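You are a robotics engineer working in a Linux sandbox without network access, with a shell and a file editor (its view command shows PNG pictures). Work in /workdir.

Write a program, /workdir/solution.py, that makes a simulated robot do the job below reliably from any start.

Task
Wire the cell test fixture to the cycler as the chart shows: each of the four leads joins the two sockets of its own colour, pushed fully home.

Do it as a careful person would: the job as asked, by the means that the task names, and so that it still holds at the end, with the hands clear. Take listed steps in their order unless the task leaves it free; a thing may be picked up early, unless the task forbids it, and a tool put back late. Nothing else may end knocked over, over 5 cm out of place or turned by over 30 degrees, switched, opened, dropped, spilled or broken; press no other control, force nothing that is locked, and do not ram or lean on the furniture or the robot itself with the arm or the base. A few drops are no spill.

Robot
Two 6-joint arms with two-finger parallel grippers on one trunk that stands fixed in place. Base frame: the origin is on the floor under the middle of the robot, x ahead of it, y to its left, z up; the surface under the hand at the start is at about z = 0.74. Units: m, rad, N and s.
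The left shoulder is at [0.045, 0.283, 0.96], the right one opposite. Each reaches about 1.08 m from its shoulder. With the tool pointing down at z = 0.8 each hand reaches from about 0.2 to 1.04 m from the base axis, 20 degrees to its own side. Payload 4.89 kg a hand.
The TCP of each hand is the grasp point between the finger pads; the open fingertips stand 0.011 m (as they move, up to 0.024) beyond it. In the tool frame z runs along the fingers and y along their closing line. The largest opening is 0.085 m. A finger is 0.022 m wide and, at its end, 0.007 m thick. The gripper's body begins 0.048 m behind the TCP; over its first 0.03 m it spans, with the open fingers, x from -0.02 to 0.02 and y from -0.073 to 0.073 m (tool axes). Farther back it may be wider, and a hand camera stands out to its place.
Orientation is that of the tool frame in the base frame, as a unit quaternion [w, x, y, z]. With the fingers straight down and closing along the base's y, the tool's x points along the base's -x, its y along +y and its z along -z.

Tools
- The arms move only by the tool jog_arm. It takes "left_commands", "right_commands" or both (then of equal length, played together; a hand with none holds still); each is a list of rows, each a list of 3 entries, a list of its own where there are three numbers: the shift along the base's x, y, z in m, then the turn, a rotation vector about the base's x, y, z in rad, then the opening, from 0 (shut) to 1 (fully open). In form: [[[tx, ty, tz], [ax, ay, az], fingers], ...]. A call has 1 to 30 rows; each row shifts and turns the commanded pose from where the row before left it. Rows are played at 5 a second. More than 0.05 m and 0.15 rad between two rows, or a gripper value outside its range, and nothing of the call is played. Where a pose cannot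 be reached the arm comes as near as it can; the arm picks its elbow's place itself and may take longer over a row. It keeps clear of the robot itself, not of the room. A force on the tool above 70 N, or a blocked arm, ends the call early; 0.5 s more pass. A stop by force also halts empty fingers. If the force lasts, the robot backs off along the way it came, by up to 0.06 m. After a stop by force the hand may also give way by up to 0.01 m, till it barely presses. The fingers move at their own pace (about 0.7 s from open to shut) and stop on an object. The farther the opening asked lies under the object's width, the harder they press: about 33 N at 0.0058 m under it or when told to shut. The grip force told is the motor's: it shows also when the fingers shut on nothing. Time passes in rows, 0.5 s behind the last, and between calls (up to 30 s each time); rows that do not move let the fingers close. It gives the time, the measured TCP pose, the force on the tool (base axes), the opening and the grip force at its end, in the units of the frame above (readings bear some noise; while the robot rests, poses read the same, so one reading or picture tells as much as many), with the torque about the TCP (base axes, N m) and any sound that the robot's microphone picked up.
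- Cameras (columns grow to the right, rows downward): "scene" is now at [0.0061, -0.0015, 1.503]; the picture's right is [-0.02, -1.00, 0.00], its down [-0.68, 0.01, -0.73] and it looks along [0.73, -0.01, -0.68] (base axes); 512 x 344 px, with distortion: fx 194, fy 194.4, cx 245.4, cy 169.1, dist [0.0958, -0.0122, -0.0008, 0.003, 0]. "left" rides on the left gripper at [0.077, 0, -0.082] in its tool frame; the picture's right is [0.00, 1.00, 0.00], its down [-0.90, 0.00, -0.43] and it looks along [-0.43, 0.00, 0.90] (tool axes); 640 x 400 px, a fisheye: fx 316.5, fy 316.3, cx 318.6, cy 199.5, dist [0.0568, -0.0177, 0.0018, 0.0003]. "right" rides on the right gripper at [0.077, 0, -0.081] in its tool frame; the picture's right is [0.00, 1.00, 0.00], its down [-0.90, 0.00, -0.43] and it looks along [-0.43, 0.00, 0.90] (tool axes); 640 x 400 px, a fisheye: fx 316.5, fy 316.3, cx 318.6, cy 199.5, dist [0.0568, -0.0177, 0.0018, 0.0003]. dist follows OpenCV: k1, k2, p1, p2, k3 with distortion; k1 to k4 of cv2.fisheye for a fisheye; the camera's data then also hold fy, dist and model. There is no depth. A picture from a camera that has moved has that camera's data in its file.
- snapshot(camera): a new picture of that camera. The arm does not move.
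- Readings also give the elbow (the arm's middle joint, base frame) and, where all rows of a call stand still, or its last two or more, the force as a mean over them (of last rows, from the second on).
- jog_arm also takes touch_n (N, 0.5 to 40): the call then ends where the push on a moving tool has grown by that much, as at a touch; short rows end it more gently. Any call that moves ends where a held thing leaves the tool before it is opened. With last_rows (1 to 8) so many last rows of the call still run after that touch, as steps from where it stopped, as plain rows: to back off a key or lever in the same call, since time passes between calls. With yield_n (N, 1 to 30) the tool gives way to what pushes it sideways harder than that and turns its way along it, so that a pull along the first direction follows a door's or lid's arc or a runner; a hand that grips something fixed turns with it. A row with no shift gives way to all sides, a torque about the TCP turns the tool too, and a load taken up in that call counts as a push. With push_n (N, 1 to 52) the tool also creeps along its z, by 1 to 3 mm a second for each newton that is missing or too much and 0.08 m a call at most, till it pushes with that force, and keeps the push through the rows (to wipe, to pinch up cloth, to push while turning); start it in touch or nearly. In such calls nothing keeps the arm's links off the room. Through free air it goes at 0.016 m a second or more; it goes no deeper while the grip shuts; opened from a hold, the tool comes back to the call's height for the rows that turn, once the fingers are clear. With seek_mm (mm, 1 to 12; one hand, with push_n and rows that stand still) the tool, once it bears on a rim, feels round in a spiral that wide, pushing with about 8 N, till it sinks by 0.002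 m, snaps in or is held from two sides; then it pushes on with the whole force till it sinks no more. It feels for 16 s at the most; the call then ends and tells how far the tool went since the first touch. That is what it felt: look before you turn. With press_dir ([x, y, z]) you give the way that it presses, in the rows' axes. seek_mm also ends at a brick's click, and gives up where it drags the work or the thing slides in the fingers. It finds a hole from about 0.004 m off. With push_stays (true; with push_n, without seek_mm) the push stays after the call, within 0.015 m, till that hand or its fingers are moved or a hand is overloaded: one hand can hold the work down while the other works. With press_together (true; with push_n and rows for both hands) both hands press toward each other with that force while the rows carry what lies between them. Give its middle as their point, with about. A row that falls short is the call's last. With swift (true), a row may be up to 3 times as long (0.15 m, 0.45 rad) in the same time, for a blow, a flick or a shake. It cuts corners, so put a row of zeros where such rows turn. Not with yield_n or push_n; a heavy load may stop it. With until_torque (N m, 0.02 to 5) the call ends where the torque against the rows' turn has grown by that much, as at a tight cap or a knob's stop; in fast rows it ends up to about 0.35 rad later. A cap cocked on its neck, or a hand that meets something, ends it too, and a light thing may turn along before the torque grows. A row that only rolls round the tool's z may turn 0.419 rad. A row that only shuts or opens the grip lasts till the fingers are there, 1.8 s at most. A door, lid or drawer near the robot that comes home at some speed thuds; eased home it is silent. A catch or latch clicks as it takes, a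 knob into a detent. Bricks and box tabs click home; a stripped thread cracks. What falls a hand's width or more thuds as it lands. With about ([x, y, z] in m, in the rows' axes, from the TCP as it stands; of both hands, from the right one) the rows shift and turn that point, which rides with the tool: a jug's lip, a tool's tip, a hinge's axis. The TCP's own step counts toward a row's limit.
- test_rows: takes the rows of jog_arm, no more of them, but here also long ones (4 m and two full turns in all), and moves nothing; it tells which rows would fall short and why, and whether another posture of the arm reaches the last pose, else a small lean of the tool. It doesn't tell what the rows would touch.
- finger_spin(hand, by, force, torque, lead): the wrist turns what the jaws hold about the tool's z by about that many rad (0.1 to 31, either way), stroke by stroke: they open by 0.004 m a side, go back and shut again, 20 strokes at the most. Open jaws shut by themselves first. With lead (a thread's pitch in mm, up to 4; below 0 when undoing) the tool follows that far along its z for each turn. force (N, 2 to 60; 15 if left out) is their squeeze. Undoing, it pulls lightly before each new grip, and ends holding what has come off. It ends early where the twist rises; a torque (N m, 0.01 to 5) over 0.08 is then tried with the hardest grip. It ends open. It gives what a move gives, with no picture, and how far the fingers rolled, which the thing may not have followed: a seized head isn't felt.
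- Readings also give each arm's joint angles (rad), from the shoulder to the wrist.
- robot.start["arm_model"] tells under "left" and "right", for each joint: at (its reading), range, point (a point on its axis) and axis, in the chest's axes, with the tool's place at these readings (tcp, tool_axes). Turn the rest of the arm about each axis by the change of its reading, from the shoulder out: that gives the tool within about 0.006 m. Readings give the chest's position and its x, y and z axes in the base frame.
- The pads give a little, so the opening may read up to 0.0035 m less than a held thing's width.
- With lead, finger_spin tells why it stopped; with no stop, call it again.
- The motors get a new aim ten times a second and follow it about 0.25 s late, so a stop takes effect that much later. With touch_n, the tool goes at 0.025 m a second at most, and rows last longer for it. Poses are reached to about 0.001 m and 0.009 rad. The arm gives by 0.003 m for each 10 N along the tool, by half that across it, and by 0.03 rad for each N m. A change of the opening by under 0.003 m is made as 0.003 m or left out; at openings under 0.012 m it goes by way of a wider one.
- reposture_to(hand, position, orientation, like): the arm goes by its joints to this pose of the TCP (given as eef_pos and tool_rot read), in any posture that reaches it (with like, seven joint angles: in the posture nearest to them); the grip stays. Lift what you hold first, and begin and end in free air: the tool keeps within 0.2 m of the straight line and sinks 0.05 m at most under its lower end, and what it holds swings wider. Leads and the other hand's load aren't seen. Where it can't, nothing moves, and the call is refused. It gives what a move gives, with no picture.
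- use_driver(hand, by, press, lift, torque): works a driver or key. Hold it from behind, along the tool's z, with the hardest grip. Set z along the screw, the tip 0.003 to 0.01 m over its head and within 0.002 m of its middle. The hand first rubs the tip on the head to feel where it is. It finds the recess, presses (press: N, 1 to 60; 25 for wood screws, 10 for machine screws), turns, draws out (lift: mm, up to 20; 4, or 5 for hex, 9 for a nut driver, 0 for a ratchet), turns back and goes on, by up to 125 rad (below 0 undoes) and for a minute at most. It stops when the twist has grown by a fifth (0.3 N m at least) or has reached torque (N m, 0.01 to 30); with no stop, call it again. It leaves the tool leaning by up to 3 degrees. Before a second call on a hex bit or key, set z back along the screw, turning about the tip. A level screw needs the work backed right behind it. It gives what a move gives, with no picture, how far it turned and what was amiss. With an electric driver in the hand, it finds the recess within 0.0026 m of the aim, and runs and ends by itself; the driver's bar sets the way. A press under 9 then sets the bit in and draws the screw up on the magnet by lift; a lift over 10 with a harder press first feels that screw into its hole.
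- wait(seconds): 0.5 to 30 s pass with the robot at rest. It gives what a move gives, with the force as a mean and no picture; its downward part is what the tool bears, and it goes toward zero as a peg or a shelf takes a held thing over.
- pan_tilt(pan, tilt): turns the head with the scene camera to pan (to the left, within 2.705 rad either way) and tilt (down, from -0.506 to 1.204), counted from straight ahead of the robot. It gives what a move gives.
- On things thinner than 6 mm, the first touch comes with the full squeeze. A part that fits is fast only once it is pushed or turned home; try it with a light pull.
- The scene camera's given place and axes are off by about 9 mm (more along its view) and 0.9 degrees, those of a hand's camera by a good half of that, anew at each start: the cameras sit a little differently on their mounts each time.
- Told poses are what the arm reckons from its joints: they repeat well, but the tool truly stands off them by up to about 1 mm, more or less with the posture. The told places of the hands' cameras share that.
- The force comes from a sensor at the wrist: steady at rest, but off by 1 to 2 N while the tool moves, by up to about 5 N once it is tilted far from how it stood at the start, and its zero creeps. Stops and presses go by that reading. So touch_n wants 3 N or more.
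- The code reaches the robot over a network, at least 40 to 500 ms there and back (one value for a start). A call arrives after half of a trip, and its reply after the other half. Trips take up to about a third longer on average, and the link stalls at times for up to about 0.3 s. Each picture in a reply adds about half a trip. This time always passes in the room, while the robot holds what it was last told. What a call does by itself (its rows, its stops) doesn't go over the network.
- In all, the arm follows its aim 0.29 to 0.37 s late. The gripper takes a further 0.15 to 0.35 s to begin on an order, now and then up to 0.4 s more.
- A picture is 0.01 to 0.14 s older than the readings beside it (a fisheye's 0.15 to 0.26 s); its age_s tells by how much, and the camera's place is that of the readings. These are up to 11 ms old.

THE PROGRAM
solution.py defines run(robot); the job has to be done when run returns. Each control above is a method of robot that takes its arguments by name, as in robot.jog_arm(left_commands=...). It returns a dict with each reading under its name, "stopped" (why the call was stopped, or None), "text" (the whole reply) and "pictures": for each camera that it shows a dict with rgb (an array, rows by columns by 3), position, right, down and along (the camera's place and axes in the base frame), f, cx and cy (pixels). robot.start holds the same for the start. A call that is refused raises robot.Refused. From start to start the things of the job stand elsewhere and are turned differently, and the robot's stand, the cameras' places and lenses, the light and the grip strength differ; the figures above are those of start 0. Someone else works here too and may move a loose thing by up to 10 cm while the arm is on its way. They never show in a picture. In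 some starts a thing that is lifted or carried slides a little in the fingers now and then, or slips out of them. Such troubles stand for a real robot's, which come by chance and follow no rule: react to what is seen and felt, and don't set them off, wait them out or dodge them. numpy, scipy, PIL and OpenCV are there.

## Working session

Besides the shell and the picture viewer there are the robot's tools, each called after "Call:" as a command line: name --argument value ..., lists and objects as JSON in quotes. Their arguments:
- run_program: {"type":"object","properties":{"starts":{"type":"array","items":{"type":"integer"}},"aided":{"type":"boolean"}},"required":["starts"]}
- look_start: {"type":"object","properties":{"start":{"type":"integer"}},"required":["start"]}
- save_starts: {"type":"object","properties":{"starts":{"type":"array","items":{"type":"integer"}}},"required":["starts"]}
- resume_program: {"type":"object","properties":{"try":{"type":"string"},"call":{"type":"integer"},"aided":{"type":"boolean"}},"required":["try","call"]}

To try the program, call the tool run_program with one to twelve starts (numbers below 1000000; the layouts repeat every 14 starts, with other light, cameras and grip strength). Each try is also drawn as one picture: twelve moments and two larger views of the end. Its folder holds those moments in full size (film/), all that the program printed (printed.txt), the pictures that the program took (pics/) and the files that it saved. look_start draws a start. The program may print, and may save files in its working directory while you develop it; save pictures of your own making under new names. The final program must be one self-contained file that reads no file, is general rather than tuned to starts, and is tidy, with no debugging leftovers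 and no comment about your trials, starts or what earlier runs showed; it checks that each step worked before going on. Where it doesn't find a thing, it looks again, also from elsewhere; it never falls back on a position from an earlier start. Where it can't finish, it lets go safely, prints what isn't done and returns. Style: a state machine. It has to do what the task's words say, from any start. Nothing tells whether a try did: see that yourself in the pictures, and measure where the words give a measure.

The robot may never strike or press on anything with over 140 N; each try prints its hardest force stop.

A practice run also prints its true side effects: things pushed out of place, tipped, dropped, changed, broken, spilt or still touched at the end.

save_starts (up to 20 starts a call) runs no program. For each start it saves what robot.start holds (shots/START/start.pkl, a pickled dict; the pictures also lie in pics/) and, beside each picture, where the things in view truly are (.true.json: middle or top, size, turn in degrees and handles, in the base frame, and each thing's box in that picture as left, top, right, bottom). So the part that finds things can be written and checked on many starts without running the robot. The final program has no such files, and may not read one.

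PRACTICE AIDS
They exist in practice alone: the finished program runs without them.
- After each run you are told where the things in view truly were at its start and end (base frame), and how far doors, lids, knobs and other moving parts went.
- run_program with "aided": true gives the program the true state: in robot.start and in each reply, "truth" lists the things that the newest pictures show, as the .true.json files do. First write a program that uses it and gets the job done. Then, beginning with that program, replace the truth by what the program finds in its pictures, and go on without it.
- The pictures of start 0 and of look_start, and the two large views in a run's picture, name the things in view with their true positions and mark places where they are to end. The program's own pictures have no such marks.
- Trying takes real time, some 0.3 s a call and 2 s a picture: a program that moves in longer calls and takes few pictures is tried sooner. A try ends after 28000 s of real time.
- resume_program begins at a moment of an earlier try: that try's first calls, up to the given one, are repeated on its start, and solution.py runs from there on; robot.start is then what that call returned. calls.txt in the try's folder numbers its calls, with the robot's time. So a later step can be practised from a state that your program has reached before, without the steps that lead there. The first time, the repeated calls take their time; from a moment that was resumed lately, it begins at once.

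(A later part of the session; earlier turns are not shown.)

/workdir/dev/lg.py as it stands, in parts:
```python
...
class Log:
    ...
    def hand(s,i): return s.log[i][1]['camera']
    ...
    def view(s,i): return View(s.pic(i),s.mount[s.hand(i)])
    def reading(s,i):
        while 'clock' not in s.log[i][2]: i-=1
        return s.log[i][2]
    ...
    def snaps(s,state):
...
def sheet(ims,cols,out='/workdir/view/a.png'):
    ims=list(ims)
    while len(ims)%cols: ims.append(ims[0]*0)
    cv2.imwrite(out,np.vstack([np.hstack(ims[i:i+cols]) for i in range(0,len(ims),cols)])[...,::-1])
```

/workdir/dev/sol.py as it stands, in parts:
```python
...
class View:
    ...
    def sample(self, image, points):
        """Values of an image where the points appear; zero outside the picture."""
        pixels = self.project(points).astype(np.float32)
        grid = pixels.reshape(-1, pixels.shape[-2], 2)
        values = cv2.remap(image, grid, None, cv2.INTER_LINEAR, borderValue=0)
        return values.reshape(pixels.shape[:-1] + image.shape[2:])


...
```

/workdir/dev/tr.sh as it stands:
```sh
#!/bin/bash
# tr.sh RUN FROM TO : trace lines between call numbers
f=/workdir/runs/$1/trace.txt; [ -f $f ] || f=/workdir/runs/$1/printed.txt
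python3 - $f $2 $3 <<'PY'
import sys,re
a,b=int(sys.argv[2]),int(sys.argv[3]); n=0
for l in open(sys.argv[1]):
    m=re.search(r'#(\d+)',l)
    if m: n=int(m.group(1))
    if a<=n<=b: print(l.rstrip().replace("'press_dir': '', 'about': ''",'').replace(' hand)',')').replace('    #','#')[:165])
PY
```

Call:
run_program --starts '[142,143,147,148,150,151,152,153]'

```text
start 142: the program ran to its end; ended at 607 s after 271 calls; force stops 0; side effects: none; picture: runs/013_start142/film.png
truly, at the start (base frame, m): blue test lead middle [0.656, 0.265, 0.742]; blue banana plug middle [0.675, 0.087, 0.746], turned -167.0 degrees; blue banana plug middle [0.718, 0.097, 0.746], turned -167.0 degrees; red test lead middle [0.76, 0.257, 0.743]; red banana plug middle [0.78, 0.079, 0.746], turned -166.0 degrees; red banana plug middle [0.823, 0.09, 0.746], turned -166.0 degrees; yellow test lead middle [0.651, -0.306, 0.742]; yellow banana plug middle [0.667, -0.128, 0.746], turned -12.0 degrees; yellow banana plug middle [0.71, -0.138, 0.746], turned -12.0 degrees; black test lead middle [0.755, -0.312, 0.743]; black banana plug middle [0.759, -0.133, 0.746], turned -8.0 degrees; black banana plug middle [0.802, -0.14, 0.746], turned -8.0 degrees
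truly, at the end (base frame, m): blue test lead middle [0.732, 0.043, 0.757]; blue banana plug middle [0.882, 0.13, 0.786], turned -90.0 degrees; red test lead middle [0.722, 0.096, 0.757]; red banana plug middle [0.882, -0.03, 0.786], turned -90.0 degrees; red banana plug middle [0.882, 0.23, 0.786], turned -90.0 degrees; yellow test lead middle [0.74, 0.086, 0.765]; yellow banana plug middle [0.882, -0.08, 0.786], turned -90.0 degrees; yellow banana plug middle [0.882, 0.28, 0.786], turned -90.0 degrees; black test lead middle [0.741, -0.022, 0.758]; black banana plug middle [0.882, 0.18, 0.786], turned -89.0 degrees
#271 All four leads are plugged in and pushed home.
{'take': 8, 'relay': 0, 'aim': 9, 'withdraw': 0, 'reseat': 8} seeks 1

start 143: the program ran to its end; ended at 497 s after 252 calls; force stops 0; side effects: none; picture: runs/013_start143/film.png
truly, at the start (base frame, m): blue test lead middle [0.602, 0.258, 0.702]; blue banana plug middle [0.675, 0.114, 0.746], turned -146.0 degrees; blue banana plug middle [0.714, 0.139, 0.746], turned -148.0 degrees; red test lead middle [0.677, 0.232, 0.744]; red banana plug middle [0.736, 0.063, 0.746], turned -148.0 degrees; red banana plug middle [0.776, 0.083, 0.746], turned -154.0 degrees; yellow test lead middle [0.699, -0.271, 0.742]; yellow banana plug middle [0.649, -0.098, 0.746], turned 6.0 degrees; yellow banana plug middle [0.693, -0.095, 0.746], turned 7.0 degrees; black test lead middle [0.682, -0.286, 0.744]; black banana plug middle [0.752, -0.123, 0.747], turned -31.0 degrees; black banana plug middle [0.792, -0.146, 0.746], turned -25.0 degrees
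truly, at the end (base frame, m): blue test lead middle [0.719, -0.002, 0.758]; blue banana plug middle [0.882, 0.13, 0.786], turned -90.0 degrees; red test lead middle [0.725, 0.087, 0.759]; red banana plug middle [0.882, -0.03, 0.786], turned -90.0 degrees; red banana plug middle [0.882, 0.23, 0.786], turned -90.0 degrees; yellow test lead middle [0.71, -0.241, 0.742]; yellow banana plug middle [0.713, -0.058, 0.746], turned -6.0 degrees; yellow banana plug middle [0.726, -0.071, 0.746], turned 1.0 degrees; black test lead middle [0.772, 0.019, 0.767]; black banana plug middle [0.882, 0.18, 0.786], turned -90.0 degrees
#252 Not done: yellow on the left, yellow on the right.
{'take': 6, 'relay': 0, 'aim': 7, 'withdraw': 0, 'reseat': 9} seeks 1

start 147: the program ran to its end; ended at 1198 s after 482 calls; force stops 0; side effects: none; picture: runs/013_start147/film.png
truly, at the start (base frame, m): blue test lead middle [0.675, 0.255, 0.742]; blue banana plug middle [0.631, 0.081, 0.746], turned 172.0 degrees; blue banana plug middle [0.675, 0.077, 0.746], turned 175.0 degrees; red test lead middle [0.737, 0.225, 0.743]; red banana plug middle [0.732, 0.047, 0.746], turned -175.0 degrees; red banana plug middle [0.776, 0.05, 0.746], turned -175.0 degrees; yellow test lead middle [0.693, -0.407, 0.742]; yellow banana plug middle [0.618, -0.245, 0.746], turned 17.0 degrees; yellow banana plug middle [0.66, -0.232, 0.746], turned 17.0 degrees; black test lead middle [0.751, -0.343, 0.743]; black banana plug middle [0.702, -0.172, 0.746], turned 9.0 degrees; black banana plug middle [0.745, -0.165, 0.746], turned 9.0 degrees
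truly, at the end (base frame, m): blue test lead middle [0.7, -0.067, 0.761]; blue banana plug middle [0.832, 0.03, 0.786], turned -90.0 degrees; red test lead middle [0.679, -0.017, 0.756]; red banana plug middle [0.832, -0.13, 0.786], turned -90.0 degrees; red banana plug middle [0.832, 0.13, 0.786], turned -90.0 degrees; yellow test lead middle [0.712, -0.299, 0.749]; yellow banana plug middle [0.832, -0.18, 0.786], turned -90.0 degrees; yellow banana plug middle [0.576, -0.188, 0.746], turned 49.0 degrees; black test lead middle [0.695, -0.094, 0.759]; black banana plug middle [0.832, 0.08, 0.786], turned -90.0 degrees
#177 yellow plug: it is not where it was seen
#197 blue plug: the fingers met something above the bench
#235 blue plug: the fingers shut to 0.0 mm
#243 blue plug: the fingers met something above the bench
#278 yellow plug: it is not where it was seen
#285 yellow plug: it is not where it was seen
#292 yellow plug: it is not where it was seen
#299 yellow plug: it is not where it was seen
#306 yellow plug: it is not where it was seen
#313 yellow plug: it is not where it was seen
#320 yellow plug: it is not where it was seen
#327 yellow plug: it is not where it was seen
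#334 yellow plug: it is not where it was seen
#341 yellow plug: it is not where it was seen
#348 yellow plug: it is not where it was seen
#355 yellow plug: it is not where it was seen
#362 yellow plug: it is not where it was seen
#369 yellow plug: it is not where it was seen
#376 yellow plug: it is not where it was seen
#383 yellow plug: it is not where it was seen
#390 yellow plug: it is not where it was seen
#397 yellow plug: it is not where it was seen
#404 yellow plug: it is not where it was seen
#411 yellow plug: it is not where it was seen
#418 yellow plug: it is not where it was seen
#425 yellow plug: it is not where it was seen
#432 yellow plug: it is not where it was seen
#439 yellow plug: it is not where it was seen
#446 yellow plug: it is not where it was seen
#453 yellow plug: it is not where it was seen
#460 yellow plug: it is not where it was seen
#467 yellow plug: it is not where it was seen
#482 Not done: yellow on the left.
{'take': 11, 'relay': 1, 'aim': 7, 'withdraw': 0, 'reseat': 7} seeks 0

start 148: the program ran to its end; ended at 637 s after 302 calls; force stops 0; side effects: none; picture: runs/013_start148/film.png
truly, at the start (base frame, m): blue test lead middle [0.562, 0.328, 0.712]; blue banana plug middle [0.611, 0.168, 0.746], turned -159.0 degrees; blue banana plug middle [0.652, 0.184, 0.746], turned -157.0 degrees; red test lead middle [0.779, 0.309, 0.743]; red banana plug middle [0.74, 0.146, 0.746], turned 157.0 degrees; red banana plug middle [0.78, 0.129, 0.746], turned 157.0 degrees; yellow test lead middle [0.629, -0.164, 0.742]; yellow banana plug middle [0.606, 0.014, 0.746], turned 0.0 degrees; yellow banana plug middle [0.65, 0.014, 0.746], turned 0.0 degrees; black test lead middle [0.797, -0.264, 0.743];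 black banana plug middle [0.76, -0.09, 0.746], turned 5.0 degrees; black banana plug middle [0.804, -0.086, 0.746], turned 5.0 degrees
truly, at the end (base frame, m): blue test lead middle [0.538, 0.241, 0.62]; blue banana plug middle [0.585, 0.163, 0.756], turned -143.0 degrees; blue banana plug middle [0.596, 0.17, 0.749], turned -143.0 degrees; red test lead middle [0.694, 0.154, 0.756]; red banana plug middle [0.832, 0.28, 0.786], turned -90.0 degrees; red banana plug middle [0.832, 0.02, 0.786], turned -90.0 degrees; yellow test lead middle [0.686, 0.138, 0.76]; yellow banana plug middle [0.832, 0.33, 0.786], turned -90.0 degrees; yellow banana plug middle [0.832, -0.03, 0.786], turned -90.0 degrees; black test lead middle [0.724, 0.059, 0.761]; black banana plug middle [0.832, -0.13, 0.786], turned -91.0 degrees; black banana plug middle [0.832, 0.23, 0.786], turned -90.0 degrees
#238 yellow plug: the carry ended early
#302 Not done: blue on the left, blue on the right.
{'take': 10, 'relay': 3, 'aim': 8, 'withdraw': 0, 'reseat': 8} seeks 1

start 150: the program ran to its end; ended at 550 s after 228 calls; force stops 0; side effects: cc blue lead a on the floor; cc blue lead b on the floor; picture: runs/013_start150/film.png
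truly, at the start (base frame, m): blue test lead middle [0.584, 0.3, 0.74]; blue banana plug middle [0.615, 0.124, 0.746], turned -163.0 degrees; blue banana plug middle [0.657, 0.137, 0.746], turned -163.0 degrees; red test lead middle [0.712, 0.216, 0.743]; red banana plug middle [0.653, 0.045, 0.746], turned 177.0 degrees; red banana plug middle [0.697, 0.043, 0.746], turned 177.0 degrees; yellow test lead middle [0.583, -0.346, 0.739]; yellow banana plug middle [0.615, -0.17, 0.746], turned -17.0 degrees; yellow banana plug middle [0.657, -0.184, 0.746], turned -17.0 degrees; black test lead middle [0.753, -0.209, 0.743]; black banana plug middle [0.702, -0.047, 0.746], turned 25.0 degrees; black banana plug middle [0.742, -0.028, 0.746], turned 25.0 degrees
truly, at the end (base frame, m): blue test lead middle [0.599, 0.049, 0.007]; blue banana plug middle [0.536, 0.128, 0.006], turned -54.0 degrees; blue banana plug middle [0.431, 0.058, 0.006], turned 65.0 degrees; red test lead middle [0.676, 0.071, 0.755]; red banana plug middle [0.832, -0.08, 0.786], turned -90.0 degrees; red banana plug middle [0.832, 0.18, 0.786], turned -90.0 degrees; yellow test lead middle [0.688, 0.04, 0.757]; yellow banana plug middle [0.832, 0.23, 0.786], turned -90.0 degrees; black test lead middle [0.705, -0.011, 0.757]; black banana plug middle [0.832, 0.13, 0.786], turned -90.0 degrees
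#228 Not done: blue on the left, blue on the right.
{'take': 6, 'relay': 0, 'aim': 6, 'withdraw': 0, 'reseat': 6} seeks 2

start 151: the program ran to its end; ended at 870 s after 349 calls; force stops 0; side effects: none; picture: runs/013_start151/film.png
truly, at the start (base frame, m): blue test lead middle [0.726, 0.195, 0.742]; blue banana plug middle [0.678, 0.022, 0.746], turned 172.0 degrees; blue banana plug middle [0.722, 0.017, 0.746], turned 174.0 degrees; red test lead middle [0.763, 0.194, 0.744]; red banana plug middle [0.782, 0.018, 0.746], turned -170.0 degrees; red banana plug middle [0.825, 0.026, 0.746], turned -166.0 degrees; yellow test lead middle [0.684, -0.301, 0.742]; yellow banana plug middle [0.658, -0.124, 0.746], turned 1.0 degrees; yellow banana plug middle [0.702, -0.123, 0.746], turned 1.0 degrees; black test lead middle [0.868, -0.331, 0.743]; black banana plug middle [0.799, -0.167, 0.746], turned 16.0 degrees; black banana plug middle [0.841, -0.155, 0.746], turned 16.0 degrees
truly, at the end (base frame, m): blue test lead middle [0.723, -0.086, 0.757]; blue banana plug middle [0.882, 0.03, 0.786], turned -90.0 degrees; red test lead middle [0.721, -0.002, 0.755]; red banana plug middle [0.882, -0.13, 0.786], turned -90.0 degrees; red banana plug middle [0.882, 0.13, 0.786], turned -90.0 degrees; yellow test lead middle [0.766, -0.035, 0.763]; yellow banana plug middle [0.882, -0.18, 0.786], turned -90.0 degrees; yellow banana plug middle [0.882, 0.18, 0.786], turned -90.0 degrees; black test lead middle [0.748, -0.109, 0.761]; black banana plug middle [0.882, 0.08, 0.786], turned -90.0 degrees
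#121 black plug: the fingers shut to 0.0 mm
#232 yellow plug: the fingers shut to 0.0 mm
#256 yellow plug: the carry ended early
#269 yellow plug: the carry ended early
#349 All four leads are plugged in and pushed home.
{'take': 14, 'relay': 2, 'aim': 10, 'withdraw': 0, 'reseat': 9} seeks 1

start 152: the program ran to its end; ended at 875 s after 376 calls; force stops 0; side effects: none; picture: runs/013_start152/film.png
truly, at the start (base frame, m): blue test lead middle [0.72, 0.227, 0.742]; blue banana plug middle [0.68, 0.053, 0.746], turned 174.0 degrees; blue banana plug middle [0.723, 0.049, 0.746], turned 174.0 degrees; red test lead middle [0.856, 0.294, 0.743]; red banana plug middle [0.81, 0.135, 0.746], turned 151.0 degrees; red banana plug middle [0.848, 0.113, 0.746], turned 151.0 degrees; yellow test lead middle [0.684, -0.275, 0.742]; yellow banana plug middle [0.682, -0.097, 0.746], turned -5.0 degrees; yellow banana plug middle [0.726, -0.101, 0.746], turned -5.0 degrees; black test lead middle [0.752, -0.363, 0.743]; black banana plug middle [0.693, -0.195, 0.747], turned 11.0 degrees; black banana plug middle [0.739, -0.185, 0.746], turned 11.0 degrees
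truly, at the end (base frame, m): blue test lead middle [0.739, 0.005, 0.759]; blue banana plug middle [0.882, 0.08, 0.786], turned -90.0 degrees; red test lead middle [0.75, 0.058, 0.758]; red banana plug middle [0.882, 0.18, 0.786], turned -90.0 degrees; red banana plug middle [0.882, -0.08, 0.786], turned -90.0 degrees; yellow test lead middle [0.737, 0.049, 0.756]; yellow banana plug middle [0.882, 0.23, 0.786], turned -90.0 degrees; yellow banana plug middle [0.882, -0.13, 0.786], turned -90.0 degrees; black test lead middle [0.738, -0.053, 0.757]; black banana plug middle [0.882, 0.13, 0.786], turned -90.0 degrees
#70 red plug: it does not go deeper
#99 red plug: it does not go deeper
#103 red plug: it has slid too far in the fingers
#297 blue plug: it is not seen in the fingers
#376 All four leads are plugged in and pushed home.
{'take': 11, 'relay': 3, 'aim': 16, 'withdraw': 2, 'reseat': 11} seeks 2

start 153: the program ran to its end; ended at 856 s after 315 calls; force stops 0; side effects: none; picture: runs/013_start153/film.png
truly, at the start (base frame, m): blue test lead middle [0.588, 0.284, 0.741]; blue banana plug middle [0.608, 0.107, 0.746], turned -167.0 degrees; blue banana plug middle [0.65, 0.117, 0.746], turned -167.0 degrees; red test lead middle [0.758, 0.192, 0.743]; red banana plug middle [0.674, 0.034, 0.746], turned 159.0 degrees; red banana plug middle [0.715, 0.019, 0.746], turned 159.0 degrees; yellow test lead middle [0.648, -0.332, 0.742]; yellow banana plug middle [0.603, -0.159, 0.746], turned 8.0 degrees; yellow banana plug middle [0.646, -0.153, 0.746], turned 5.0 degrees; black test lead middle [0.677, -0.308, 0.744]; black banana plug middle [0.757, -0.149, 0.746], turned -33.0 degrees; black banana plug middle [0.794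, -0.173, 0.746], turned -33.0 degrees
truly, at the end (base frame, m): blue test lead middle [0.691, -0.046, 0.758]; blue banana plug middle [0.832, 0.08, 0.786], turned -90.0 degrees; blue banana plug middle [0.832, -0.18, 0.786], turned -90.0 degrees; red test lead middle [0.723, 0.079, 0.758]; red banana plug middle [0.832, -0.08, 0.786], turned -90.0 degrees; red banana plug middle [0.832, 0.18, 0.786], turned -90.0 degrees; yellow test lead middle [0.705, 0.047, 0.761]; yellow banana plug middle [0.832, -0.13, 0.786], turned -90.0 degrees; yellow banana plug middle [0.832, 0.23, 0.786], turned -90.0 degrees; black test lead middle [0.689, -0.063, 0.758]; black banana plug middle [0.832, 0.13, 0.786], turned -90.0 degrees; black banana plug middle [0.832, -0.23, 0.786], turned -90.0 degrees
#118 red plug: the carry ended early
#315 All four leads are plugged in and pushed home.
{'take': 12, 'relay': 3, 'aim': 8, 'withdraw': 0, 'reseat': 8} seeks 1
```

```bash
cd /workdir
ls runs/013_start150/film runs/013_start150/pics | head -30
```

```text
runs/013_start150/film:
00_0s.png
01_27s.png
02_45s.png
03_83s.png
04_112s.png
05_151s.png
06_190s.png
07_226s.png
08_301s.png
09_375s.png
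10_448s.png
11_550s.png

runs/013_start150/pics:
000_left.json
000_left.png
000_right.json
000_right.png
000_scene.json
000_scene.png
003_left.json
003_left.png
006_left.json
006_left.png
008_left.json
008_left.png
011_left.json
011_left.png
013_left.json
```

View /workdir/runs/013_start150/film.png

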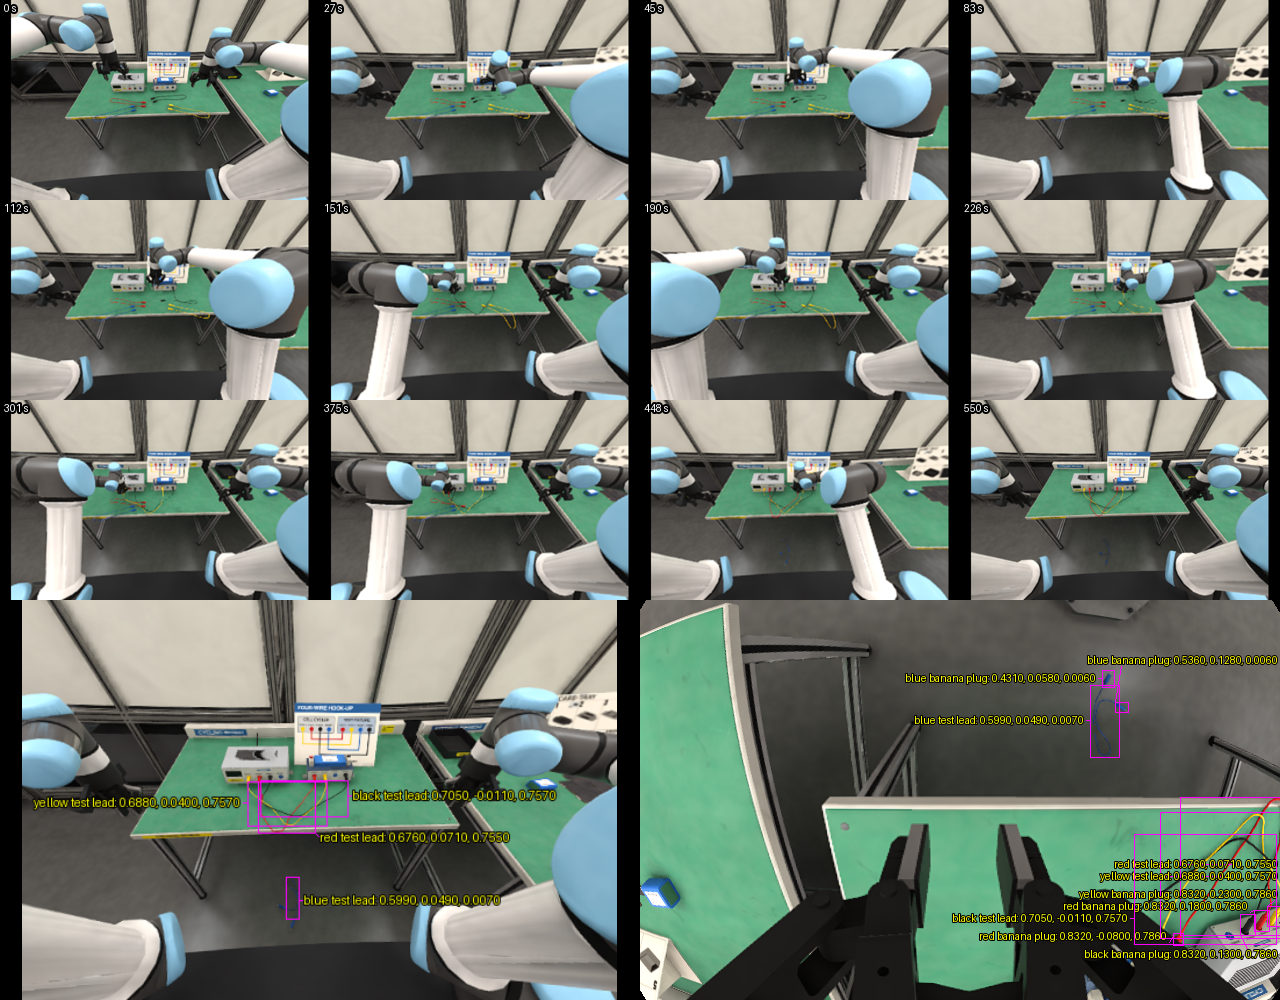

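```bash
cd /workdir/dev; cat > top.py <<'EOF'
"top.py RUN [cols] [idx...] : top-down views of the choose snapshots (x up, y left)"
from lg import *
L=Log(sys.argv[1]); cols=int(sys.argv[2]) if len(sys.argv)>2 else 3
idx=[int(a) for a in sys.argv[3:]] or [i for i,*_ in L.snaps('choose')][:12]
step=0.0018 if cols>=3 else 0.0012
xs=np.arange(0.93,0.45,-step); ys=np.arange(0.52,-0.48,-step)
P=np.stack([*np.meshgrid(xs,ys,indexing='ij'),np.full((len(xs),len(ys)),0.745)],-1)
ims=[]
for i in idx:
    v=L.view(i); im=np.clip(v.sample(v.rgb,P),0,255).astype(np.uint8)
    cv2.putText(im,'#%d %s %.0fs'%(i,L.hand(i),L.reading(i)['clock']),(2,12),0,0.45,(255,255,255),1)
    for x in (0.5,0.6,0.7,0.8): r=int((0.93-x)/step); cv2.line(im,(0,r),(6,r),(255,255,255)); cv2.putText(im,str(x),(8,r+4),0,0.35,(255,255,255),1)
    ims.append(im)
sheet(ims,cols)
EOF
python3 top.py 013_start150 3; grep choose ../runs/013_start150/trace.txt | cut -c1-130
```

```text
  [choose #29] black right->right at [743.5 -29.3] yaw 115 sc 1.01 | along -8 twist 0 tilt 11 lean 0 cost 0.0 clut 0 land 0 retrea
  [choose #56] black left->left at [ 714.5 -120.8] yaw 98 sc 1.01 | along -8 twist 0 tilt 11 lean 0 cost 0.0 clut 0 land 0 retreat
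  [choose #85] yellow right->right at [ 657.5 -182.3] yaw 72 sc 0.96 | along -8 twist 0 tilt 11 lean 0 cost 0.0 clut 0 land 0 retr
  [choose #113] yellow left->left at [686.5 -97.3] yaw 37 sc 1.04 | along -8 twist 0 tilt 11 lean 0 cost 0.0 clut 0 land 0 retreat
  [choose #141] red left->left at [696.5  41.7] yaw -93 sc 1.09 | along -8 twist 0 tilt 11 lean 0 cost 3.0 clut 1 land 30 retreat 
  [choose #170] red right->right at [665.5  43.2] yaw -83 sc 1.07 | along -8 twist 0 tilt 11 lean 0 cost 3.0 clut 1 land 20 retrea
  [choose #197] red right->right at [666.5  42.7] yaw -83 sc 1.10 | along -8 twist 0 tilt 11 lean 0 cost 3.0 clut 1 land 30 retrea
  [choose #200] red right->right at [666.5  42.7] yaw -83 sc 1.10 | along -8 twist 0 tilt 11 lean 0 cost 3.0 clut 1 land 30 retrea
  [choose #204] red left->right at [666.5  42.7] yaw -83 sc 1.10 | along -8 twist 0 tilt 11 lean 0 cost 3.0 clut 1 land 30 retreat
  [choose #208] red right->right at [666.5  42.7] yaw -83 sc 1.10 | along -8 twist 0 tilt 11 lean 0 cost 3.0 clut 1 land 30 retrea
  [choose #212] red left->right at [666.5  42.7] yaw -83 sc 1.10 | along -8 twist 0 tilt 11 lean 0 cost 3.0 clut 1 land 30 retreat
  [choose #216] red right->right at [666.5  42.7] yaw -83 sc 1.10 | along -8 twist 0 tilt 11 lean 0 cost 3.0 clut 1 land 30 retrea
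  [choose #216] 
  [choose #218] 
  [choose #220] 
  [choose #223] 
  [choose #225] 
  [choose #227] 
```

View /workdir/view/a.png

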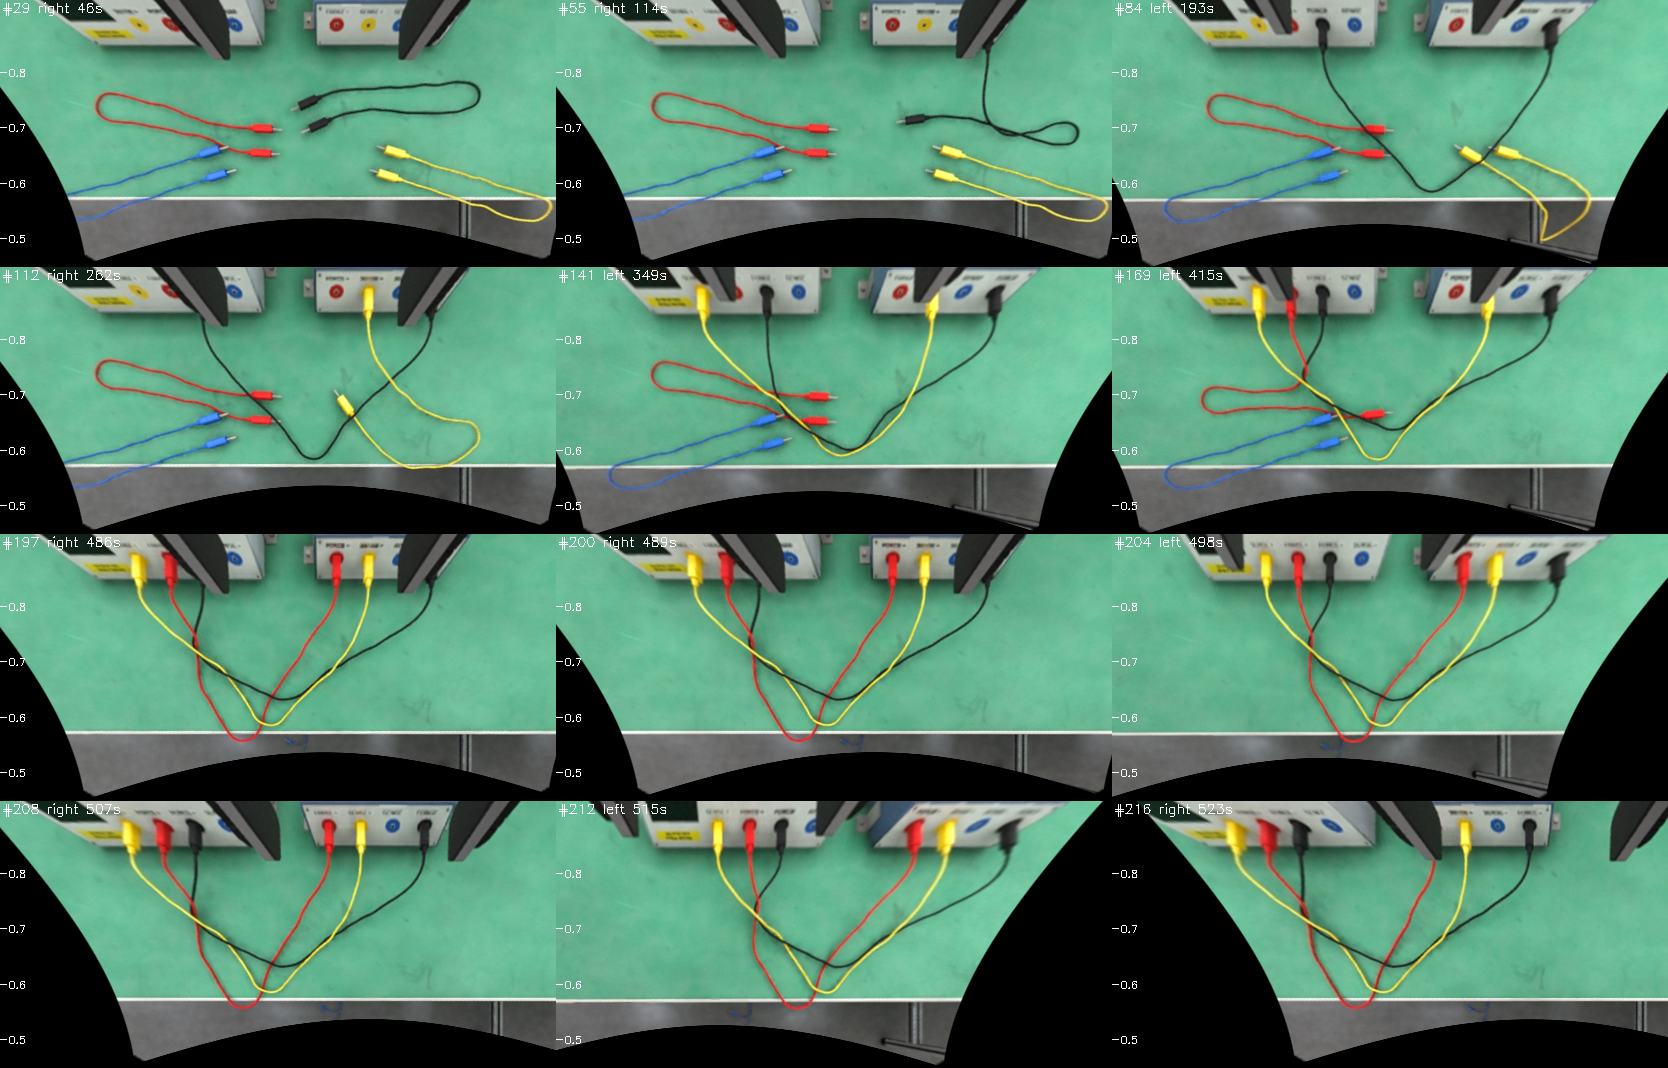

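```bash
cd /workdir/dev
cat > top2.py <<'EOF'
"top2.py RUN:idx,idx RUN:... : top-down views; negative idx count choose snapshots from the end, 'cN' = Nth choose"
from lg import *
step=0.0018; xs=np.arange(0.93,0.5,-step); ys=np.arange(0.52,-0.48,-step)
P=np.stack([*np.meshgrid(xs,ys,indexing='ij'),np.full((len(xs),len(ys)),0.745)],-1); ims=[]
for a in sys.argv[1:]:
    name,idx=a.split(':'); L=Log(name); ch=[i for i,*_ in L.snaps('choose')]
    for t in idx.split(','):
        i=ch[int(t[1:])] if t[0]=='c' else int(t)
        v=L.view(i); im=np.clip(v.sample(v.rgb,P),0,255).astype(np.uint8)
        cv2.putText(im,'%s #%d %.0fs'%(name[-3:],i,L.reading(i)['clock']),(2,12),0,0.45,(255,0,255),1); ims.append(im)
sheet(ims,3)
EOF
python3 top2.py 013_start143:c0,c4,c6 013_start147:c0,c3,c4,c5,c6,c-1 013_start148:c0,c2,c3,c4,c6,c-1
```

```text
(no output)
```

View /workdir/view/a.png

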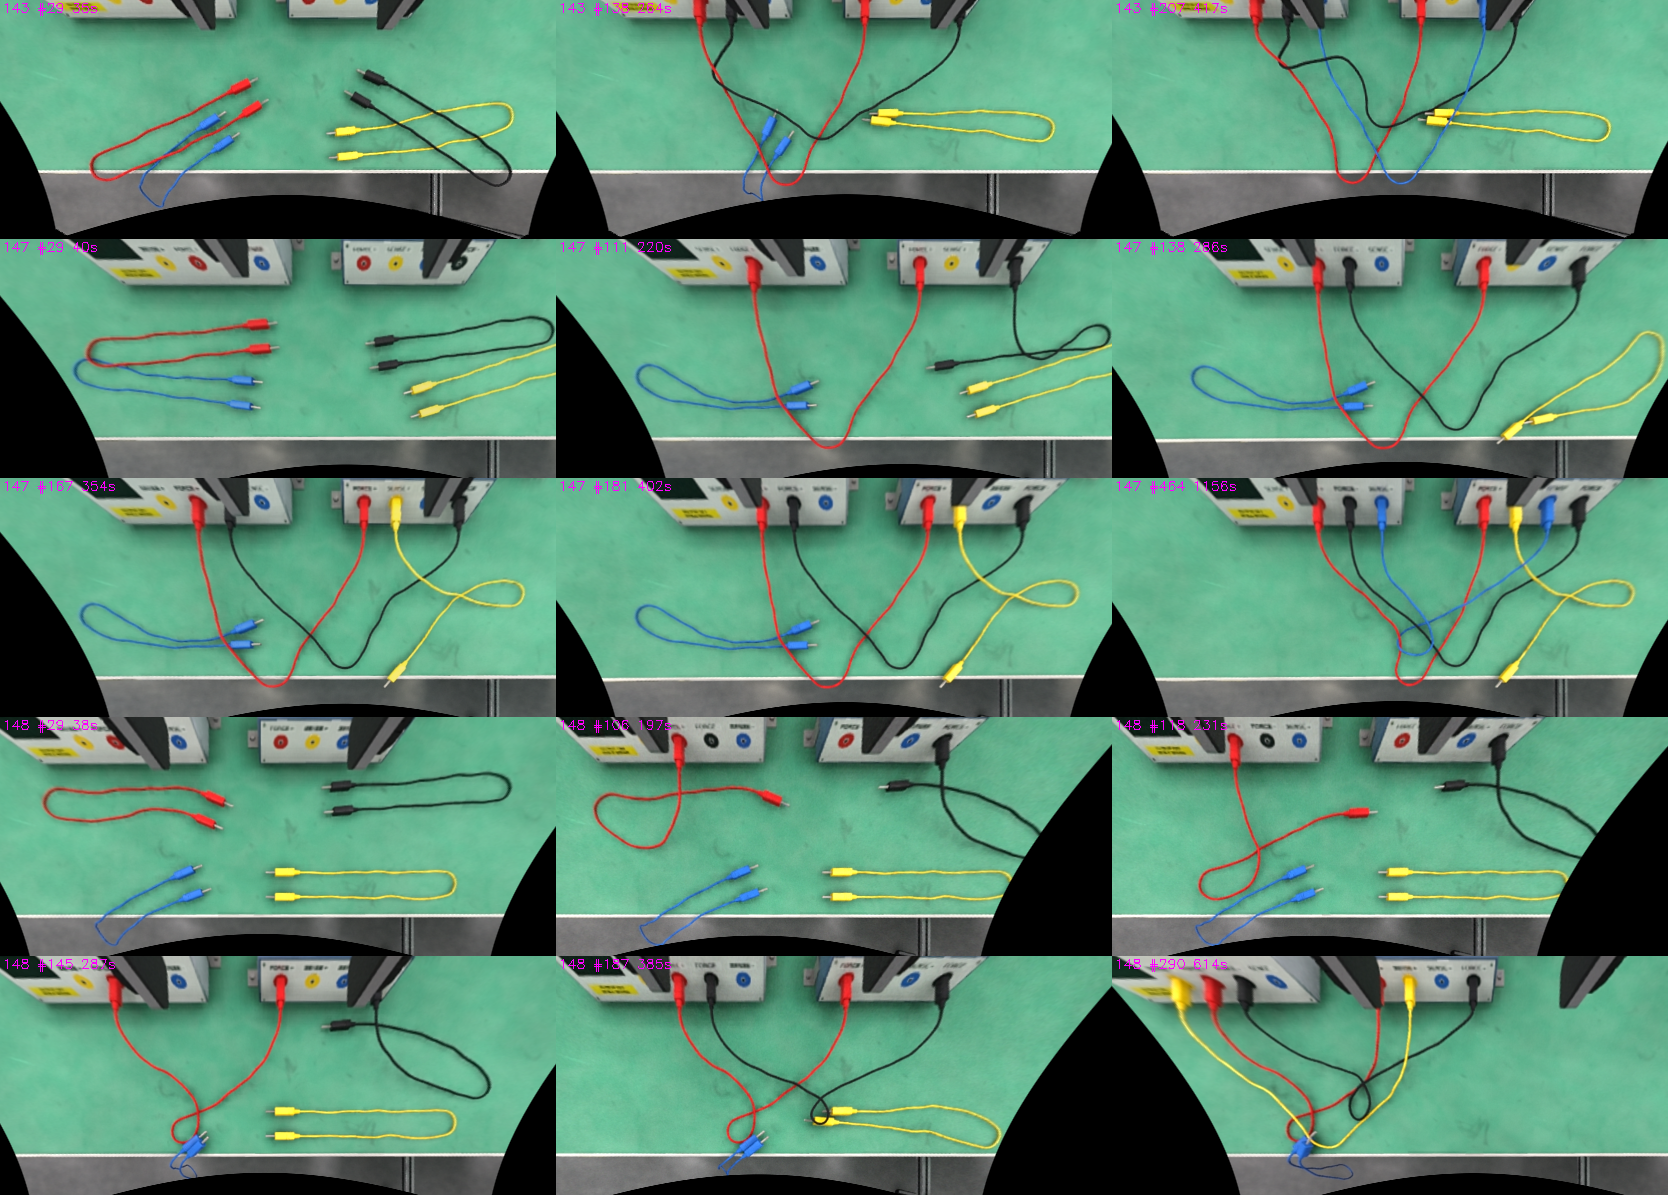

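```bash
cd /workdir; dev/tr.sh 013_start152 56 104 | cut -c1-150; echo; dev/tr.sh 013_start152 286 298; echo; dev/tr.sh 013_start153 108 118;  echo; dev/tr.sh 013_start148 228 238
```

```text
#56 112s l push_=34 [0.8653, 0.1802, 0.8054] [-32.1, 0.4, 2.5] [0.24, 0.39, 0.13] tilt 9.3 0.0132
#57 114s l push_=38 [0.8655, 0.1802, 0.8054] [-37.3, 1.1, 3.4] [0.28, 0.54, 0.15] tilt 8.9 0.0132
  [push #59] depth 25.8
  [check #60] red left out 9.3
#61 121s l touch=6 [0.8605, 0.1807, 0.8064] [0.1, -1.3, 0.4] 0.0281
  [reseat #62]
#63 125s l push_=22 [0.8609, 0.1802, 0.8067] [-23.2, 1.6, 3.9] [0.11, 0.26, 0.04] tilt 9.9 0.0128
#64 127s l push_=30 [0.8611, 0.1804, 0.8064] [-29.2, 0.6, 4.4] [0.12, 0.47, 0.01] tilt 9.5 0.0128
#65 129s l push_=30 [0.8611, 0.1804, 0.8065] [-29.2, 0.5, 3.1] [0.12, 0.48, 0.01] tilt 9.4 0.0128
#66 131s l push_=30 [0.8613, 0.1804, 0.8065] [-32.6, 1.0, 3.6] [0.12, 0.55, 0.01] tilt 9.2 0.0128
#67 133s l push_=30 [0.8613, 0.1804, 0.8065] [-28.4, 0.1, 1.1] [0.13, 0.57, 0.01] tilt 9.1 0.0128
#68 135s l push_=30 [0.8613, 0.1804, 0.8065] [-31.9, 0.7, 1.6] [0.13, 0.56, 0.02] tilt 9.1 0.0128
#69 137s l push_=34 [0.8615, 0.1804, 0.8065] [-34.9, 1.5, 2.2] [0.14, 0.66, 0.03] tilt 8.9 0.0128
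#70 139s l push_=38 [0.862, 0.1802, 0.8066] [-36.9, 1.6, 3.4] [0.19, 0.69, 0.02] tilt 8.7 0.0128
red plug: it does not go deeper
  [push #70] depth 7.8
  [withdraw #71]
#73 144s l touch=9 [0.8259, 0.1795, 0.8038] [-0.4, -1.6, 0.1] 0.0132
  [aim #73] grip [-10.2   0.4  19.7] tilt 11.5 gap 13.2 hole [ 0.  -0.4  0.2]
  [aim #74] grip [-11.6   0.3  18.5] tilt 11.9 gap 13.2 hole [ 0.  -0.4  0.2]
#75 148s l touch=9 [0.8439, 0.1791, 0.8007] [-4.6, -1.1, 0.0] 0.0132
#76 149s l touch=9 [0.8441, 0.179, 0.8012] [-6.2, -2.3, 0.2] 0.0132
#77 150s l touch=10 [0.8439, 0.1792, 0.8016] [-1.3, -1.7, 0.3] 0.0128 row 4 (left): touch
#78 158s l push_=12 seek_=5 [0.8603, 0.1796, 0.8065] [1.7, -0.8, -0.2] [0.11, -0.01, -0.02] tilt 9.5 0.0128 row 3 (left): it sank and bears again, or 
  [enter #78] depth 9.8
#79 160s l push_=22 [0.8614, 0.1802, 0.8055] [-23.8, 2.8, 3.8] [0.22, 0.43, 0.11] tilt 10.4 0.0128
#80 162s l push_=30 [0.8615, 0.1803, 0.8056] [-29.3, 1.3, 4.3] [0.2, 0.44, 0.08] tilt 10.3 0.0128
#81 164s l push_=30 [0.8616, 0.1803, 0.8057] [-32.3, 1.6, 5.0] [0.21, 0.45, 0.09] tilt 10.1 0.0128
#82 166s l push_=30 [0.8615, 0.1804, 0.8057] [-29.3, -0.9, 4.1] [0.15, 0.46, 0.03] tilt 10.2 0.0128
#83 168s l push_=30 [0.8616, 0.1804, 0.8057] [-28.2, 0.4, 2.6] [0.24, 0.47, 0.07] tilt 10.0 0.0128
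#84 170s l push_=30 [0.8616, 0.1804, 0.8058] [-31.3, -0.9, 3.3] [0.18, 0.51, 0.05] tilt 10.0 0.0128
#85 171s l push_=34 [0.8617, 0.1804, 0.8059] [-31.2, -0.9, 3.3] [0.17, 0.53, 0.04] tilt 9.9 0.0128
#86 173s l push_=38 [0.8619, 0.1804, 0.806] [-37.6, 0.2, 4.5] [0.21, 0.65, 0.05] tilt 9.8 0.0128
  [push #88] depth 28.8
  [check #89] red left out 10.0
#90 181s l touch=6 [0.8599, 0.1798, 0.8061] [0.1, -1.0, 0.2] 0.0281
  [reseat #91]
#92 185s l push_=22 [0.8602, 0.18, 0.8065] [-21.5, 1.2, 2.3] [0.2, 0.19, 0.07] tilt 10.2 0.0128
#93 187s l push_=30 [0.86, 0.18, 0.8061] [-30.0, 2.5, 6.2] [0.28, 0.56, 0.12] tilt 10.8 0.0128
#94 189s l push_=30 [0.86, 0.18, 0.8061] [-29.5, 2.1, 4.8] [0.31, 0.56, 0.12] tilt 10.7 0.0128
#95 191s l push_=30 [0.8601, 0.1802, 0.8062] [-29.1, -0.2, 3.0] [0.28, 0.65, 0.07] tilt 10.6 0.0128
#96 192s l push_=30 [0.8602, 0.1802, 0.8063] [-29.2, -0.1, 2.8] [0.26, 0.64, 0.07] tilt 10.6 0.0128
#97 194s l push_=30 [0.8602, 0.1802, 0.8063] [-28.7, -0.1, 1.2] [0.24, 0.68, 0.05] tilt 10.4 0.0128
#98 196s l push_=34 [0.8604, 0.1802, 0.8064] [-35.1, 0.9, 2.3] [0.28, 0.69, 0.08] tilt 10.2 0.0128
#99 198s l push_=38 [0.8612, 0.1803, 0.8064] [-36.5, 1.3, 2.5] [0.28, 0.67, 0.08] tilt 10.1 0.0128
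red plug: it does not go deeper
  [push #99] depth 7.5
  [withdraw #100]
#102 204s l touch=9 [0.8268, 0.1791, 0.8028] [0.5, -2.1, 0.4] 0.0132
  [aim #102] grip [-7.4  0.3 19.6] tilt 16.7 gap 13.2 hole [ 0.  -0.8  0.2]
red plug: it has slid too far in the fingers
  [aim #103] grip [-10.6   0.8  13.2] tilt 7.5 gap 13.2 hole [0.  0.  0.4]
#104 214s l touch=9 [0.7939, 0.067, 0.781] [0.4, -1.3, -1.1] 0.0132
  [relay #104]

  [choose #286] blue left->left at [723.1  48.4] yaw -97 sc 0.90 | along -8 twist -10 tilt 18 lean 0 cost 3.8 clut 1 land 60 retreat 35
  [approach #288] blue left->left at [722.1  46.4] yaw -95 sc 0.91 | along -8 twist 0 tilt 11 lean 0 cost 3.0 clut 1 land -30 retreat 35
#290 669s l touch=4 [0.7261, 0.0869, 0.7656] [0.6, -1.9, 2.0] 0.0281 row 9 (left): touch
#291 671s l touch=6 [0.7235, 0.059, 0.7696] [2.0, 0.3, 1.6] 0.0284
#293 676s l touch=9 [0.7256, 0.0931, 0.7708] [-0.1, -3.2, -0.5] 0.0132
  [take #293] grip [-6.6 -0.  26.3] tilt 11.0 gap 13.2
#294 684s l touch=9 [0.8297, 0.0805, 0.8107] [0.3, -1.5, 0.1] 0.0132
  [carry #294]
#296 687s l touch=9 [0.8211, 0.0797, 0.8025] [1.0, -2.0, -0.3] 0.0132
  [aim #296] grip [-15.1   0.3  19.6] tilt 11.1 gap 13.2 hole [0.  0.  0.2]
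blue plug: it is not seen in the fingers
  [aim #297] grip [-15.1   0.3  19.6] tilt 11.1 gap 13.2 hole [0.  0.  0.2]
#298 696s l touch=9 [0.7752, 0.0708, 0.7819] [0.3, -1.0, -0.2] 0.0128
  [relay #298]

  [choose #110] red right->right at [674.8  33.2] yaw -112 sc 1.09 | along -8 twist 0 tilt 11 lean 0 cost 3.0 clut 1 land 30 retreat 0
  [approach #112] red right->right at [674.3  33.2] yaw -112 sc 1.09 | along -8 twist 0 tilt 11 lean 0 cost 3.0 clut 1 land 40 retreat 35
#114 282s r touch=4 [0.6635, 0.0068, 0.7657] [1.0, -0.4, 0.7] 0.0276 row 9 (right): touch
#115 286s r touch=6 [0.6778, 0.0436, 0.7698] [1.2, -0.6, 0.4] 0.0276
#117 290s r touch=9 [0.691, 0.0756, 0.7723] [-0.1, -0.7, 0.2] 0.0132
  [take #117] grip [-6.8 -0.  25.5] tilt 11.0 gap 13.2
#118 298s r touch=9 [0.7315, 0.0093, 0.8339] [3.4, 4.1, -0.4] 0.0132 row 11 (right): touch
red plug: the carry ended early
  [carry #118]

  [choose #230] yellow left->left at [633.   47.8] yaw 85 sc 1.01 | along -8 twist 0 tilt 11 lean 0 cost 3.0 clut 1 land 10 retreat 0
  [approach #232] yellow left->left at [633.   49.3] yaw 85 sc 0.88 | along -8 twist 0 tilt 11 lean 0 cost 3.0 clut 1 land 20 retreat 35
#234 492s l touch=4 [0.6341, 0.0569, 0.7668] [0.1, 0.8, 1.5] 0.0284 row 9 (left): touch
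#235 494s l touch=6 [0.6314, 0.0381, 0.7704] [0.1, 0.6, -0.4] 0.0284
#237 498s l touch=9 [0.6296, 0.0047, 0.7724] [3.7, 6.6, 0.2] 0.0133
  [take #237] grip [-6.7  0.  25.7] tilt 11.0 gap 13.3
#238 509s l touch=9 [0.7003, 0.1578, 0.8341] [0.3, -1.6, -0.7] 0.0133 row 9 (left): touch
yellow plug: the carry ended early
  [carry #238]
```

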